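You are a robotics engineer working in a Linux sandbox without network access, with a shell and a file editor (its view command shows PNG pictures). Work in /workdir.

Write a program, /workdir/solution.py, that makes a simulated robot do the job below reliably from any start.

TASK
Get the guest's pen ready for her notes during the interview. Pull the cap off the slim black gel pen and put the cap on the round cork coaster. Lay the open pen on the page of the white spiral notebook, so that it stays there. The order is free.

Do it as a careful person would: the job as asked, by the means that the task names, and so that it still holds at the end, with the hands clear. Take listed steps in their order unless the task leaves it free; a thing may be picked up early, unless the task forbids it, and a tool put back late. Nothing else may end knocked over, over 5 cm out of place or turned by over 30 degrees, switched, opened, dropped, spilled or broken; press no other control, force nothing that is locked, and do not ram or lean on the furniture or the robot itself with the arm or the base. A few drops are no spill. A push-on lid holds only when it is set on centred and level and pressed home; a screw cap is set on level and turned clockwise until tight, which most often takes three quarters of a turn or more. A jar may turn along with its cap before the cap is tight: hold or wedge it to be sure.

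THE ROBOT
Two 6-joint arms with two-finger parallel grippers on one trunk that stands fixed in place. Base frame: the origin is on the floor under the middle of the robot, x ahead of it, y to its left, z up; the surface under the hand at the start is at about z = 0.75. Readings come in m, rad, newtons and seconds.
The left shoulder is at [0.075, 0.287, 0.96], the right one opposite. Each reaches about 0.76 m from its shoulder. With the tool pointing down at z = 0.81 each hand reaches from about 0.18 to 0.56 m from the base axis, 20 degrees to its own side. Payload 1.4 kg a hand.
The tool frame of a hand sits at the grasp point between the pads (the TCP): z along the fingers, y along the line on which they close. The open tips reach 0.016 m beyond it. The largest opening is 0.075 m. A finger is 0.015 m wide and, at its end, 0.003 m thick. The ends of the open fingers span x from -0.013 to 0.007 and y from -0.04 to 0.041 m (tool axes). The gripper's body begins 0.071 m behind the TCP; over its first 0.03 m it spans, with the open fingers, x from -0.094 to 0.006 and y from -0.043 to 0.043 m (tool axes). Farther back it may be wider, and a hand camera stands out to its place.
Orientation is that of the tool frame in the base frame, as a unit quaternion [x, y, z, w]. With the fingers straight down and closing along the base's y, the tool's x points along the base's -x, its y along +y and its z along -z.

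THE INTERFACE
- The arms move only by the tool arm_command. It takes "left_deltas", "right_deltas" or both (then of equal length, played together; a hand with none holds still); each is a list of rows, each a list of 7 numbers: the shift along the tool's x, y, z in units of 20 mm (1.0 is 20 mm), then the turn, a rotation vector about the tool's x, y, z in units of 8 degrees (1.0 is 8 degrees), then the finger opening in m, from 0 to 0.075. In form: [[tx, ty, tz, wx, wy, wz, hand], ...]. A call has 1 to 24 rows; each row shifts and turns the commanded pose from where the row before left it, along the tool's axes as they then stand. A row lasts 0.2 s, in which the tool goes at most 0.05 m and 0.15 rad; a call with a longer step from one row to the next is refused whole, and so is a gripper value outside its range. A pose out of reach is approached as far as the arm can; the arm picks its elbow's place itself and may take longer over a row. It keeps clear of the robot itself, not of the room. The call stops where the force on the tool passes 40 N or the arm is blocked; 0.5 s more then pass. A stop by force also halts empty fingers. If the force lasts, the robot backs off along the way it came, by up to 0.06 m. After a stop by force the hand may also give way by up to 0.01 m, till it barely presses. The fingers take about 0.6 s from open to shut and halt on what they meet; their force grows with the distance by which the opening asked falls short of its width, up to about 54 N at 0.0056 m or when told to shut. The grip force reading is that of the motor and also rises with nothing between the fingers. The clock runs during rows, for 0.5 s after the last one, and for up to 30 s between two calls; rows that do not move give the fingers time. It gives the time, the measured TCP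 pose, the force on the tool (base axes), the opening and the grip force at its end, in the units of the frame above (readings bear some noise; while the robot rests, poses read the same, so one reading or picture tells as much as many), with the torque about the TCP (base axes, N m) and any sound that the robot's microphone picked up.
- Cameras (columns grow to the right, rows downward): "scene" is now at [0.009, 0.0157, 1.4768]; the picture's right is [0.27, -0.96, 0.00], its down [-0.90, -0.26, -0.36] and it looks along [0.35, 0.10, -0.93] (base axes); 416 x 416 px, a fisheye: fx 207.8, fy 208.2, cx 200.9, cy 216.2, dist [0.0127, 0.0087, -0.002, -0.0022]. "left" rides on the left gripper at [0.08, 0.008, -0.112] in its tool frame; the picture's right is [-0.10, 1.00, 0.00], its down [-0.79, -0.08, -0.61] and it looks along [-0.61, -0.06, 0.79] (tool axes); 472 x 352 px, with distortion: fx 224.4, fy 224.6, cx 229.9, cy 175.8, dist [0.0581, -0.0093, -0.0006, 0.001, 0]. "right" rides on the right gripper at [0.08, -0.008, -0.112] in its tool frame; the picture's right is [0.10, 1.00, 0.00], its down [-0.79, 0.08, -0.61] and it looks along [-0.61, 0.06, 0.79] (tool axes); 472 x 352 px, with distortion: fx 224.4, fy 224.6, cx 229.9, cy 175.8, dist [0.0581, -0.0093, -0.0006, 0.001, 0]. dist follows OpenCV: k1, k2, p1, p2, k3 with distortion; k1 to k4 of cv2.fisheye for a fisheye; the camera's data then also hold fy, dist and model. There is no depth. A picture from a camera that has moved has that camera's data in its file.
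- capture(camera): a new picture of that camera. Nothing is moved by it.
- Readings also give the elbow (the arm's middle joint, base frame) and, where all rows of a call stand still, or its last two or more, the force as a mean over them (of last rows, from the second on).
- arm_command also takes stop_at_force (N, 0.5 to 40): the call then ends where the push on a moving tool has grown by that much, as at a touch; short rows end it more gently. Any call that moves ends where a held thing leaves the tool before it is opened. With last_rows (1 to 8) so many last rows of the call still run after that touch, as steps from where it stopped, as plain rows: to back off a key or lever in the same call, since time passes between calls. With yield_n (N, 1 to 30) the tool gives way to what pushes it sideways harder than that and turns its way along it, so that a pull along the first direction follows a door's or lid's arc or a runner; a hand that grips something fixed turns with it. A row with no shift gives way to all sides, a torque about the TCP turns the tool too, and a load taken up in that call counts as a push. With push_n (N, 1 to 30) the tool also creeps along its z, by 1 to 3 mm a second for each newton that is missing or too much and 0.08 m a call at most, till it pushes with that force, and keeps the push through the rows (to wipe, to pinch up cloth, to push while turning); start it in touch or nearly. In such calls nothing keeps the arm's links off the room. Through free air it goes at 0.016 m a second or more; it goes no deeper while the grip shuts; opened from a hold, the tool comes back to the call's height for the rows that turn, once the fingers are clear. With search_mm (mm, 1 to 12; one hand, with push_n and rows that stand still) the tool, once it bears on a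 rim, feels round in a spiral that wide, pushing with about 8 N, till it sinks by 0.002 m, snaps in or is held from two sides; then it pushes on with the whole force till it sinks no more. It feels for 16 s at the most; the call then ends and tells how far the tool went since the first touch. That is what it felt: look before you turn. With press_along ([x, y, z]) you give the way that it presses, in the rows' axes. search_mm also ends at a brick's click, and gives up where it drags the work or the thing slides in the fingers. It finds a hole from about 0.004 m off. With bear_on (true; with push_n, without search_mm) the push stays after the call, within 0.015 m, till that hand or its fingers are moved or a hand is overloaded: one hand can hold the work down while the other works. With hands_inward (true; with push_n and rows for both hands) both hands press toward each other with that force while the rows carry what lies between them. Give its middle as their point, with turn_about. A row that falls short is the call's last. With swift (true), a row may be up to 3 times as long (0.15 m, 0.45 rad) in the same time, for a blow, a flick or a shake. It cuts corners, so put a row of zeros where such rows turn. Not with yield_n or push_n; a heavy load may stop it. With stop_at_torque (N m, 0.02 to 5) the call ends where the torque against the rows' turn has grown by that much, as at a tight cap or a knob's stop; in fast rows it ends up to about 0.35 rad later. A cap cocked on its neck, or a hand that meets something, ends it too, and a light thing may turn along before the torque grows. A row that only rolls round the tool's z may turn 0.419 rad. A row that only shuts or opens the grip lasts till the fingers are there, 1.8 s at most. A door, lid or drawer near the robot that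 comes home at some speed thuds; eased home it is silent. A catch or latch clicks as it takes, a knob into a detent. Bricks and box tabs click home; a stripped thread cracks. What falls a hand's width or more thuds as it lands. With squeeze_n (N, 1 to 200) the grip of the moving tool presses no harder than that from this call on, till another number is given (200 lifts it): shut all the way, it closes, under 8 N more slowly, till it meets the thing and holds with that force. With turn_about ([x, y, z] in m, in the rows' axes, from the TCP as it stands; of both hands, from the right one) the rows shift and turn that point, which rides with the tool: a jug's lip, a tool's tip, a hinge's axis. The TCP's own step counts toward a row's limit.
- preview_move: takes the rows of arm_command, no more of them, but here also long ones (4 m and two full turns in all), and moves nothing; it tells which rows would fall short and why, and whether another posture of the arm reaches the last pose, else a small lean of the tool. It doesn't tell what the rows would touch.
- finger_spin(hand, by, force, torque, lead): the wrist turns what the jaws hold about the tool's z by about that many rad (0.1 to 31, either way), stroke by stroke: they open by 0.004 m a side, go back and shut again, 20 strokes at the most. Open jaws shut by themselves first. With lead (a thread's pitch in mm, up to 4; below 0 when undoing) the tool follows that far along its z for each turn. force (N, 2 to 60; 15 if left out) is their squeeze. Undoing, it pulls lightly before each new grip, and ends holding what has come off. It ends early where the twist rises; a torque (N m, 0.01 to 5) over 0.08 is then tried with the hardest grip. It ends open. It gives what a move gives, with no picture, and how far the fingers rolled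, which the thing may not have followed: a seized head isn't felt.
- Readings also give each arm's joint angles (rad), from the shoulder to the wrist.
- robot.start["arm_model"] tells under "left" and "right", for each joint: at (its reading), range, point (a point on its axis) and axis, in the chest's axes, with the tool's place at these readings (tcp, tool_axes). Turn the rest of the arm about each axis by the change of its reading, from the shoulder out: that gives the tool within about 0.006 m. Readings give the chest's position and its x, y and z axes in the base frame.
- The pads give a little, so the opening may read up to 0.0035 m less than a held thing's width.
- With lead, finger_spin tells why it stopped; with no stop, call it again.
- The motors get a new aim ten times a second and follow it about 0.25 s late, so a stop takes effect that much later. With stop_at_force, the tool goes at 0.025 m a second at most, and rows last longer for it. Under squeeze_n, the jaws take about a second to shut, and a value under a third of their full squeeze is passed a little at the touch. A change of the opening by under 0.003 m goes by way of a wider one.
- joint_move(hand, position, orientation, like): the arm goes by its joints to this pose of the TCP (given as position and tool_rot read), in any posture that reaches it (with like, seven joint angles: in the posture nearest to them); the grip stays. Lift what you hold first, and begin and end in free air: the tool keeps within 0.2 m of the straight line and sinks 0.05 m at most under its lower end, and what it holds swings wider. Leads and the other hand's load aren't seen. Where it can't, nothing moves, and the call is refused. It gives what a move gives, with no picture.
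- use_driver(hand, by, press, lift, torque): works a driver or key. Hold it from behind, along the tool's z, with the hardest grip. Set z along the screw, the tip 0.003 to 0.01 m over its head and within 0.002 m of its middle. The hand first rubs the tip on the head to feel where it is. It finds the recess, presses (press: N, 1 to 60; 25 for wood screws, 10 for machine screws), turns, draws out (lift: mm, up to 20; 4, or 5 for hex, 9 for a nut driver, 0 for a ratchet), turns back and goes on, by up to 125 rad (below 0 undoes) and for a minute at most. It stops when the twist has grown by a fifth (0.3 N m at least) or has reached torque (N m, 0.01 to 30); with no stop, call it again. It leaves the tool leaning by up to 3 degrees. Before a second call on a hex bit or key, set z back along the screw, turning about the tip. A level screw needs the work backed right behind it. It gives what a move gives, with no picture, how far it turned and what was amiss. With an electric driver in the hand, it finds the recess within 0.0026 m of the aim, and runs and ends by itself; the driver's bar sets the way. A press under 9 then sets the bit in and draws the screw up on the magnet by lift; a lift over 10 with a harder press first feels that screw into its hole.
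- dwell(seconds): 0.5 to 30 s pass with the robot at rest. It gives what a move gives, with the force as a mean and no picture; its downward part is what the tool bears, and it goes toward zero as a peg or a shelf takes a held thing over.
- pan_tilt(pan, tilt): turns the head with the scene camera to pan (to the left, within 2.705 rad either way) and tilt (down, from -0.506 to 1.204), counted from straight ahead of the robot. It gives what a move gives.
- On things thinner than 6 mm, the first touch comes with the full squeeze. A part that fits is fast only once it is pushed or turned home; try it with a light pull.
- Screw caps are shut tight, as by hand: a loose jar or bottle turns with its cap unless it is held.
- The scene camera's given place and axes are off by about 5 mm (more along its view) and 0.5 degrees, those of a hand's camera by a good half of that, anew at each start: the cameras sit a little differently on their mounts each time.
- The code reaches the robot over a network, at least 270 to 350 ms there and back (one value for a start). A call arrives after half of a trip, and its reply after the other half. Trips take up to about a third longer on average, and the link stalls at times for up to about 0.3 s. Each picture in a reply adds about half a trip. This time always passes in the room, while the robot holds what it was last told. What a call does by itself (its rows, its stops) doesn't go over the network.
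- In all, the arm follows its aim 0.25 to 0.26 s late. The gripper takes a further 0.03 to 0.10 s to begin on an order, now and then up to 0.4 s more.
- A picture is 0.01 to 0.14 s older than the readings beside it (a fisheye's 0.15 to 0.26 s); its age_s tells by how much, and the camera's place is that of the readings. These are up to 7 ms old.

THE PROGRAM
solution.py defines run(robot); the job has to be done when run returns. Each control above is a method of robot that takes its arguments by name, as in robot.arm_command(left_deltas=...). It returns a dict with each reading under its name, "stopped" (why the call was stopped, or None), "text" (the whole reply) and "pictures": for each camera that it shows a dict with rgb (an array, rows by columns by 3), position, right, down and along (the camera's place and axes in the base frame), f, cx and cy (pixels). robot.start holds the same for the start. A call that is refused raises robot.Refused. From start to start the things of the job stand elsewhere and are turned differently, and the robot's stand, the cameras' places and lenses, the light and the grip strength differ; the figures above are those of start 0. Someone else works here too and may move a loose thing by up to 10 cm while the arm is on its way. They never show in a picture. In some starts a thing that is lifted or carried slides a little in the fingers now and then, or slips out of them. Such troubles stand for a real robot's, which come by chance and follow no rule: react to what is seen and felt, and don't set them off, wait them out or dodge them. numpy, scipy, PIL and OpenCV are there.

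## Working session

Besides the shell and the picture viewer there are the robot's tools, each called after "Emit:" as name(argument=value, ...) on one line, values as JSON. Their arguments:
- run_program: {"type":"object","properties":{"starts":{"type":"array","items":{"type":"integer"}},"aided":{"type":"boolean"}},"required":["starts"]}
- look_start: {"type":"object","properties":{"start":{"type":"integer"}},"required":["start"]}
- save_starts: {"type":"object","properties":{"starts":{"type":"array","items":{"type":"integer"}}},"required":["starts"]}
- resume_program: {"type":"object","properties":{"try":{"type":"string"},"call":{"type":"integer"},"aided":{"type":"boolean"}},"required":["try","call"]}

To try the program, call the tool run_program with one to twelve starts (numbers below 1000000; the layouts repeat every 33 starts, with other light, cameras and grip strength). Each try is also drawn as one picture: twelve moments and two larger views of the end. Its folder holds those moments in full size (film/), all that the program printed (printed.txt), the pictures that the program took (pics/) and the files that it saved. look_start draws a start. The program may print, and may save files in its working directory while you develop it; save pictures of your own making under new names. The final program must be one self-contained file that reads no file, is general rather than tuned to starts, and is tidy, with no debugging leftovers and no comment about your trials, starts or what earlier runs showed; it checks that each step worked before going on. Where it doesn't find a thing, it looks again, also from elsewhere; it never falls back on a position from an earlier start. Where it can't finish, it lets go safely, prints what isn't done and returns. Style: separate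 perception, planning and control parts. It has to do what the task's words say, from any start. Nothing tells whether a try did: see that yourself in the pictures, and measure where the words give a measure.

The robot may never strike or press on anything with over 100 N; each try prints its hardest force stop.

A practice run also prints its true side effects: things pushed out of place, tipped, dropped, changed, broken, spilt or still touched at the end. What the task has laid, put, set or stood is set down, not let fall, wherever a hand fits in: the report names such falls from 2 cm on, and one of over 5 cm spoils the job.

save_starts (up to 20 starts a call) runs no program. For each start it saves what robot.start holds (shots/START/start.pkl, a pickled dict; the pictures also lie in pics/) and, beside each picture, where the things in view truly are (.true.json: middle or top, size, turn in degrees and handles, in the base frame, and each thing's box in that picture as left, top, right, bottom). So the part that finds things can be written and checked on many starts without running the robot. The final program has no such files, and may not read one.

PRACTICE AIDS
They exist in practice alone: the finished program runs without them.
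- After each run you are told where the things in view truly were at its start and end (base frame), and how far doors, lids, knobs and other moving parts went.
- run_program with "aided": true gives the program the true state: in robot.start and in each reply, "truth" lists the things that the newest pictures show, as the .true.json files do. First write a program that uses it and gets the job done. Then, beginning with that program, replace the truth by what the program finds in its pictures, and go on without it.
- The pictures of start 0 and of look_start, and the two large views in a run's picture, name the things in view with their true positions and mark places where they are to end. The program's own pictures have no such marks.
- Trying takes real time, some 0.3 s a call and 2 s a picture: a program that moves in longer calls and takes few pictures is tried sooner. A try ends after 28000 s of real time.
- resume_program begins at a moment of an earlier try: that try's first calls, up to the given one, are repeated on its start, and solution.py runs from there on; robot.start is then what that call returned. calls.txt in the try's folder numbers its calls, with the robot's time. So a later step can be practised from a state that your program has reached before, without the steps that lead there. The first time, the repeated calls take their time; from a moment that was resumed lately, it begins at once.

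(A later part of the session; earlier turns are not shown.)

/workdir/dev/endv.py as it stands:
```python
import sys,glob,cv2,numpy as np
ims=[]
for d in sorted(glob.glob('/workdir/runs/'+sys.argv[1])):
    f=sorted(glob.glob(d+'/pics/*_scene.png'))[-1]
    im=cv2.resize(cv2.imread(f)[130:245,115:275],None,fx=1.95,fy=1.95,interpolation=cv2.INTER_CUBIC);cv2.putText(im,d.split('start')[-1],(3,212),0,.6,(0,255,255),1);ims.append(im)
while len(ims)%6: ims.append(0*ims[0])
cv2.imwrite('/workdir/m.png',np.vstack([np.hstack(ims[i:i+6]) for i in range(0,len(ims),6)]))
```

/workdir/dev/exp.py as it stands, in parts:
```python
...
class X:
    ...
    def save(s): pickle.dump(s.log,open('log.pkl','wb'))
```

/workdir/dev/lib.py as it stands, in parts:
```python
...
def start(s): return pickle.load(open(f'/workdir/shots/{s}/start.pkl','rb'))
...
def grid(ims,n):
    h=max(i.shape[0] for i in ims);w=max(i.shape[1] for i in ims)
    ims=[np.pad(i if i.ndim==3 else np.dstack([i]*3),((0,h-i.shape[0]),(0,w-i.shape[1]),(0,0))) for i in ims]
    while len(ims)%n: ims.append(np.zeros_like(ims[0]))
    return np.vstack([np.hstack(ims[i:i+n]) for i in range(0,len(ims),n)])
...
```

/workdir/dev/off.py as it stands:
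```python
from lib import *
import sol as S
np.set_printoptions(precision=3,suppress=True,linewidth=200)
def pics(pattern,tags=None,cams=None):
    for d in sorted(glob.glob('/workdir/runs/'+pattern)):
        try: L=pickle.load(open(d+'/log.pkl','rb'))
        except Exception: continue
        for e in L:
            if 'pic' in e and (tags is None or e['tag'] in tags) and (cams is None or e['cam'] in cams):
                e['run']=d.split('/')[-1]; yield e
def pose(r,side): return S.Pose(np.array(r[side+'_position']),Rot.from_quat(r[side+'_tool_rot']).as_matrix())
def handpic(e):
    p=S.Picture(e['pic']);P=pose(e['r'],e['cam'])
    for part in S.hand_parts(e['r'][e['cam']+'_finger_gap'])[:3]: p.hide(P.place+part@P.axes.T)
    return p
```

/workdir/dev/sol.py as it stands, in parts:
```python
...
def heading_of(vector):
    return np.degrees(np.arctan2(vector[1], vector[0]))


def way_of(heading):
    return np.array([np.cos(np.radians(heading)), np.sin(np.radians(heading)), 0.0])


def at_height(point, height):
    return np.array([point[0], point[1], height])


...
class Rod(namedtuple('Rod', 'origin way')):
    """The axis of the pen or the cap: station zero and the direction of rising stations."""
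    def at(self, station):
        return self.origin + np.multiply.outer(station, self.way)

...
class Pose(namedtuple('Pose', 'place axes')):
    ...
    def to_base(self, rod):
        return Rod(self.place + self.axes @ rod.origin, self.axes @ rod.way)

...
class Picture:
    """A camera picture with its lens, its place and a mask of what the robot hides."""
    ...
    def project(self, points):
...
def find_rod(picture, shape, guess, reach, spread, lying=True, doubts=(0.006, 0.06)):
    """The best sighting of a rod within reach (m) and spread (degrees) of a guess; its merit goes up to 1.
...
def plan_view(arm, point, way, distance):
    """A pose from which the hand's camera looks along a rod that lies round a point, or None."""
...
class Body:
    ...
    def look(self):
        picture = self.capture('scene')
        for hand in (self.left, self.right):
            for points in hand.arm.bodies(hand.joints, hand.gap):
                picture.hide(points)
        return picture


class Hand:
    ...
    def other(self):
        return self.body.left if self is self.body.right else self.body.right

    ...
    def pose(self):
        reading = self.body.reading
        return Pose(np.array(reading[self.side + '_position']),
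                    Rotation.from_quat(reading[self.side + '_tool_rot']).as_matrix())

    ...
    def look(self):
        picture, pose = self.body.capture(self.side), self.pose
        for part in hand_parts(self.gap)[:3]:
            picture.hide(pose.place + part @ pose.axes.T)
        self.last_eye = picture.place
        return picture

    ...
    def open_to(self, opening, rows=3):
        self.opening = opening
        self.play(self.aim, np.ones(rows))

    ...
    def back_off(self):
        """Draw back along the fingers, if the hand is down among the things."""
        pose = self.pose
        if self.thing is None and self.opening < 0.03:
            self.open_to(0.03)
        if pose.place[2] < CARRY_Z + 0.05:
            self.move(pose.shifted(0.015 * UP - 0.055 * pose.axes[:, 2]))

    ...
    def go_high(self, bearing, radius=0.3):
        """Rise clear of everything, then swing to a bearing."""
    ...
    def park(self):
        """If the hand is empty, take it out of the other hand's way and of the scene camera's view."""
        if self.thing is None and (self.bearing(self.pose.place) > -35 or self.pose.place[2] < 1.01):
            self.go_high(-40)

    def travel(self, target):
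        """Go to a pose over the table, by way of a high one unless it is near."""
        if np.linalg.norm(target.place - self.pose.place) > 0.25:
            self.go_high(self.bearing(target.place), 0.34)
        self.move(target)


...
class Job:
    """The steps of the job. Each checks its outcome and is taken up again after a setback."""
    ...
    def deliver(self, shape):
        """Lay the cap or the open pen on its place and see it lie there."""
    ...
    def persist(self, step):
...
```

View /workdir/m.png

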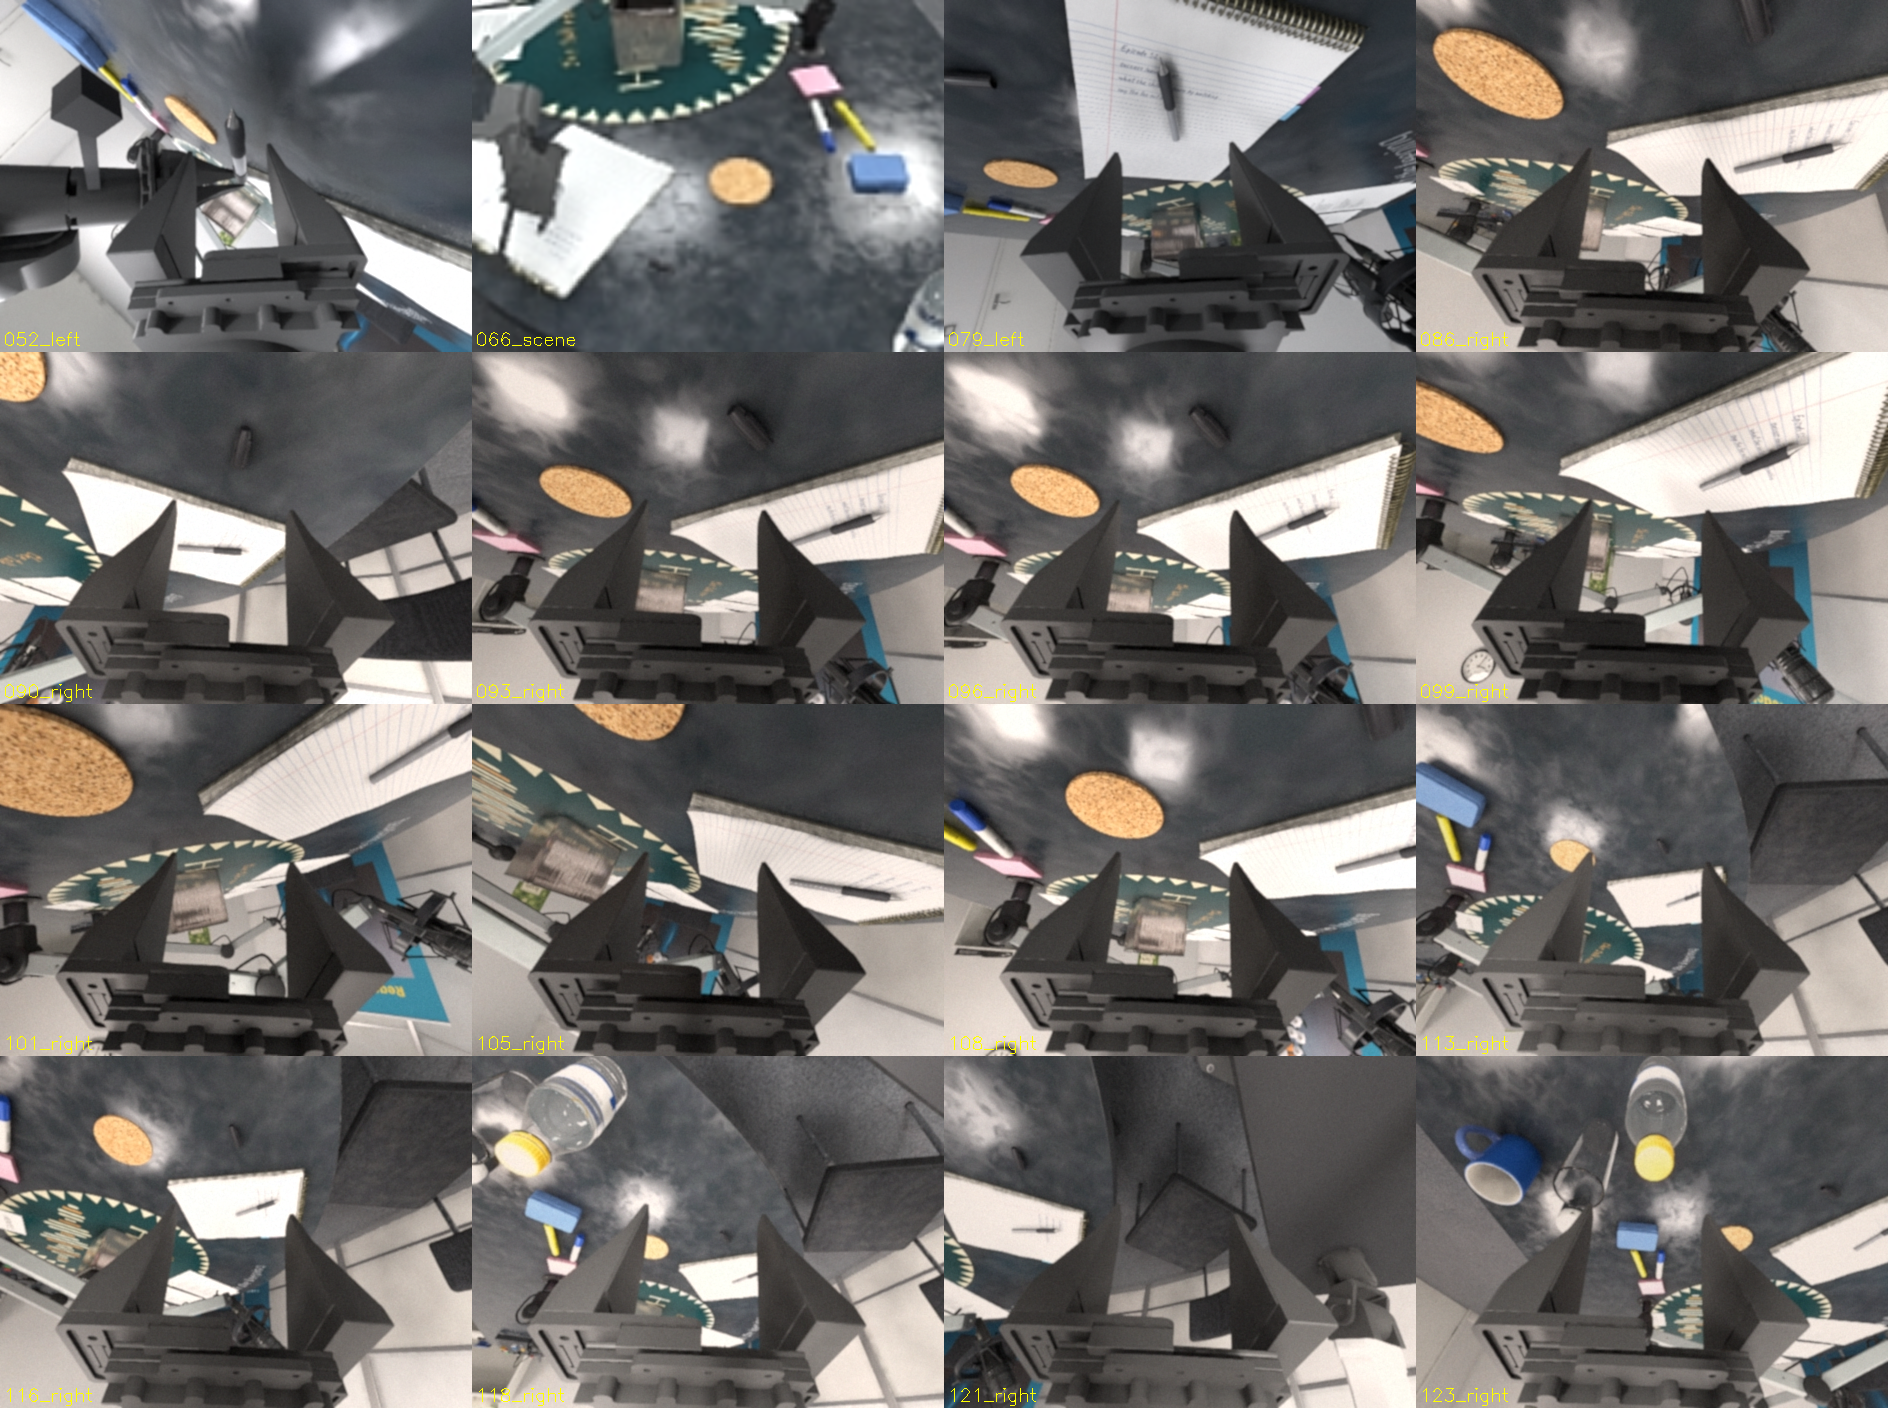

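```bash
cd /workdir/dev; cat t1.py | head -40; cat > t40.py <<'E'
from show import *
import json,glob
def load(f):
    d=json.load(open(f[:-4]+'.json'));d['rgb']=cv2.imread(f)[...,::-1].copy();return d
def onplane(p,u,v,z=.756):
    from scipy.optimize import least_squares
    r=p.axes@np.array([(u-p.centre[0])/p.focal[0],(v-p.centre[1])/p.focal[1],1]);x=p.place+r*(z-p.place[2])/r[2]
    x=least_squares(lambda q:p.project(np.r_[q,z])-(u,v),x[:2]).x;return np.r_[x,z]
if __name__=='__main__':
  ims=[]
  c=onplane(S.Picture(load('/workdir/runs/029_start194/pics/090_right.png')),241,96);print(c)
  for f in sorted(glob.glob('/workdir/runs/029_start194/pics/*.png')):
    n=int(f.split('/')[-1][:3])
    if n<79 or 'scene' in f: continue
    d=load(f);p=S.Picture(d);u=p.project(c)
    if not(10<u[0]<462 and 10<u[1]<200): continue
    r,m=S.find_rod(p,S.CAP,S.Rod(c-.123*S.way_of(0),S.way_of(0)),.05,180)
    print(f[-13:-4],round(m,2),np.round(r.at(.123),3),round(S.heading_of(r.way)),np.round(np.linalg.norm(c-p.place),2))
    u=np.round(p.project(r.at(.123))).astype(int);im=np.pad(d['rgb'],((60,60),(60,60),(0,0)))[u[1]+20:u[1]+100,u[0]+20:u[0]+100]
    ims.append(cv2.resize(np.clip(im*2.2,0,255).astype(np.uint8),(320,320),interpolation=cv2.INTER_CUBIC))
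  save(grid(ims,6),'/workdir/m.png')
E
python t40.py
```

```text
from off import *
import time,sys
def trod(e):
    T=e['T'];c=np.array(T['pen cap']['centre']);g=np.array(T['gel pen']['centre']);d=S.unit(c-g);return S.Rod(g-.058*d,d)
if __name__=='__main__':
  for e in pics('007*',['park','survey']):
    p=handpic(e) if e['cam']!='scene' else S.Picture(e['pic']);t=trod(e);t0=time.time()
    mid,reach=(np.array([.5,-.1,.756]),.3) if e['cam']=='scene' else (t.at(.072),.15)
    F=S.search_rod(p,S.CAPPED_PEN,mid,reach)
    print(e['run'],e['tag'],'%.1fs'%(time.time()-t0),*['| %.2f %3.0fmm %4.0f'%(v,1000*np.linalg.norm(r.at(.072)-t.at(.072)),S.heading_of(r.way)) for v,r in F])
[ 0.533 -0.061  0.756]
090_right 0.42 [ 0.531 -0.057  0.756] -126 0.22
093_right 0.44 [ 0.544 -0.057  0.756] -130 0.18
096_right 0.47 [ 0.542 -0.057  0.756] -130 0.2
113_right 0.32 [ 0.525 -0.081  0.756] -130 0.48
116_right 0.55 [ 0.524 -0.066  0.756] -130 0.42
118_right 0.27 [ 0.56  -0.059  0.756] 50 0.56
121_right 0.27 [ 0.522 -0.035  0.756] 34 0.52
123_right 0.35 [ 0.531 -0.077  0.756] 2 0.55
/132_left 0.33 [ 0.534 -0.069  0.756] -14 0.21
/134_left 0.72 [ 0.557 -0.073  0.756] 50 0.17
/138_left 0.3 [ 0.551 -0.068  0.756] -130 0.21
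/140_left 0.56 [ 0.557 -0.073  0.756] 46 0.18
/143_left 0.3 [ 0.522 -0.072  0.756] -22 0.22
/149_left 0.34 [ 0.569 -0.075  0.756] 142 0.27
/155_left 0.62 [ 0.556 -0.071  0.756] -130 0.18
/159_left 0.35 [ 0.522 -0.033  0.756] -58 0.54
/162_left 0.28 [ 0.554 -0.073  0.756] 150 0.47
/164_left 0.32 [ 0.519 -0.016  0.756] -118 0.62
/166_left 0.29 [ 0.521 -0.072  0.756] -102 0.55
```

View /workdir/m.png

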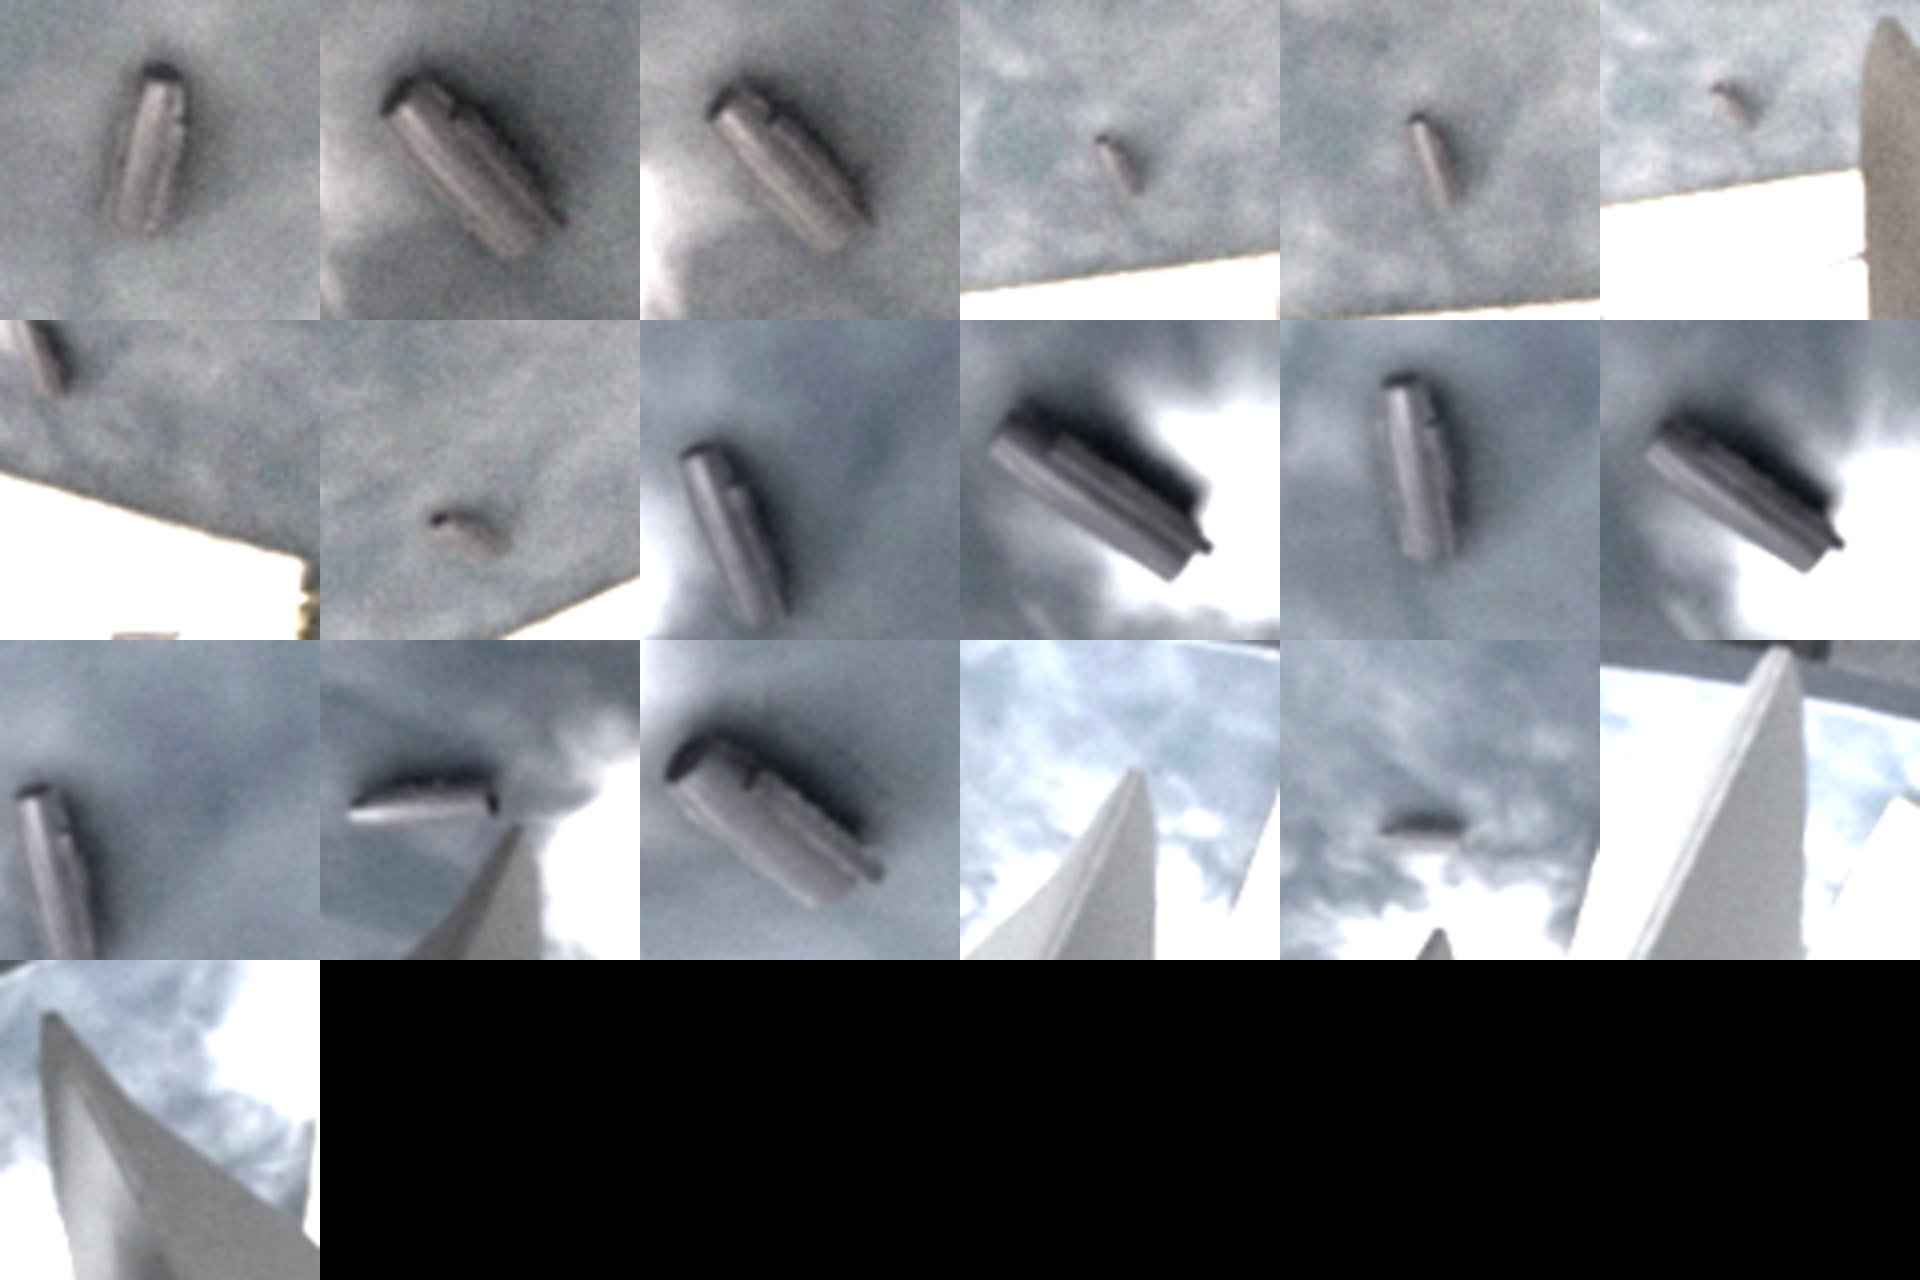

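```bash
cd /workdir; python dev/endv.py '029*'; cat dev/faults.py; cat dev/off.py; nproc; free -g | head -2; du -sh runs
```

```text
import sys,pickle,glob,json; sys.path.insert(0,'/workdir/dev')
import numpy as np, harness
def which(robot):
    tab=json.load(open('/workdir/dev/startkeys.json'));p=np.r_[robot.start['left_position'],robot.start['right_position']]
    return min(tab,key=lambda k:np.abs(np.array(tab[k])-p).max())
F={'A':('make_room/move','right',0.0),'B':('make_room/hover/move','left',0.0),'b':('make_room/hover/move','left',0.35),'C':('hold_up/move','right',0.5),
   'D':('uncap/move','right',None),'F':('lay/hover/move','right',0.35),'f':('lay/hover/move','right',0.15),'P':('lay/move','left',0.0)}
def run(robot):
    todo=list(json.load(open('/workdir/dev/plan.json')).get(which(robot),''));print('faults',todo)
    def fault(rec,name,kw,tag):
        for f in todo:
            t,side,share=F[f];k=side+'_deltas'
            if tag.endswith(t) and k in kw and rec.r[side+'_finger_gap']<.02:
                todo.remove(f);rows=[list(r) for r in kw[k]]
                if share is None:
                    rows=[[0]*6+[.02]]*3+[r[:6]+[.02] for r in rows]+[[0]*7]*4
                else:
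                    rows+=[[0]*7 for _ in range(max(0,min(24,int(share*len(rows))+9)-len(rows)))]
                    i=int(share*len(kw[k]))
                    for r in rows[i:i+4]: r[6]=.022
                return {k:rows[:24]}
    harness.go(robot,fault)
from lib import *
import sol as S
np.set_printoptions(precision=3,suppress=True,linewidth=200)
def pics(pattern,tags=None,cams=None):
    for d in sorted(glob.glob('/workdir/runs/'+pattern)):
        try: L=pickle.load(open(d+'/log.pkl','rb'))
        except Exception: continue
        for e in L:
            if 'pic' in e and (tags is None or e['tag'] in tags) and (cams is None or e['cam'] in cams):
                e['run']=d.split('/')[-1]; yield e
def pose(r,side): return S.Pose(np.array(r[side+'_position']),Rot.from_quat(r[side+'_tool_rot']).as_matrix())
def handpic(e):
    p=S.Picture(e['pic']);P=pose(e['r'],e['cam'])
    for part in S.hand_parts(e['r'][e['cam']+'_finger_gap'])[:3]: p.hide(P.place+part@P.axes.T)
    return p
2
               total        used        free      shared  buff/cache   available
Mem:               3           0           3           0           0           3
2.8G	runs
```

View /workdir/m.png

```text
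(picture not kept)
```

```bash
cd /workdir; md5sum solution.py dev/sol.py; cat > dev/capdata.py <<'E'
import sys; sys.path.insert(0,'/workdir/dev')
import numpy as np, harness
S=harness.S
def main(robot):
    rng=np.random.default_rng(int(abs(robot.start['left_position'][0])*1e4))
    job=S.Job(robot)
    for step in (job.survey,job.uncap,job.make_room): job.persist(step)
    R=job.right
    if R.thing is not None:
        rod=R.pose.to_base(R.load);R.thing=R.load=None;R.open_to(.03,rows=6)
    else: rod=job.trails[S.CAP][0]
    R.park();job.persist(lambda:job.deliver(S.OPEN_PEN))
    for h in (job.left,R):
        h.other.park()
        for i in range(4 if h is job.left else 6):
            c=np.array(robot.T['pen cap']['centre'])
            off=np.r_[rng.uniform(-.04,.04,2),0]*(i%2)
            way=S.way_of(robot.T['pen cap'].get('turn',robot.T['pen cap'].get('yaw',0))+90+rng.uniform(-50,50)*(i%2))
            v=S.plan_view(h.arm,S.at_height(c,.756)+off,way,.095 if i!=4 else .06)
            if v is None: continue
            try:
                h.back_off();h.opening=.075;h.travel(v)
            except S.Setback: continue
            h.look()
        h.go_high(20,.33);h.look()
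        if h is R: h.go_high(25,.42);h.look()
def run(robot): harness.go(robot,main=main)
E
cd dev; python - <<'E'
from show import *
e=next(pics('028*',cams=['right']));print(e['T']['pen cap'])
E
```

```text
b3767ce14058f99ab4e22ba711a0384e  solution.py
b3767ce14058f99ab4e22ba711a0384e  dev/sol.py
{'name': 'pen cap', 'centre': [0.532, -0.126, 0.756], 'size': [0.014, 0.012, 0.028], 'yaw': -120.0, 'tilt': 90, 'foot_top_z': [0.748, 0.764]}
```

```bash
cd /workdir; cp dev/capdata.py solution.py
```

```text
(no output)
```

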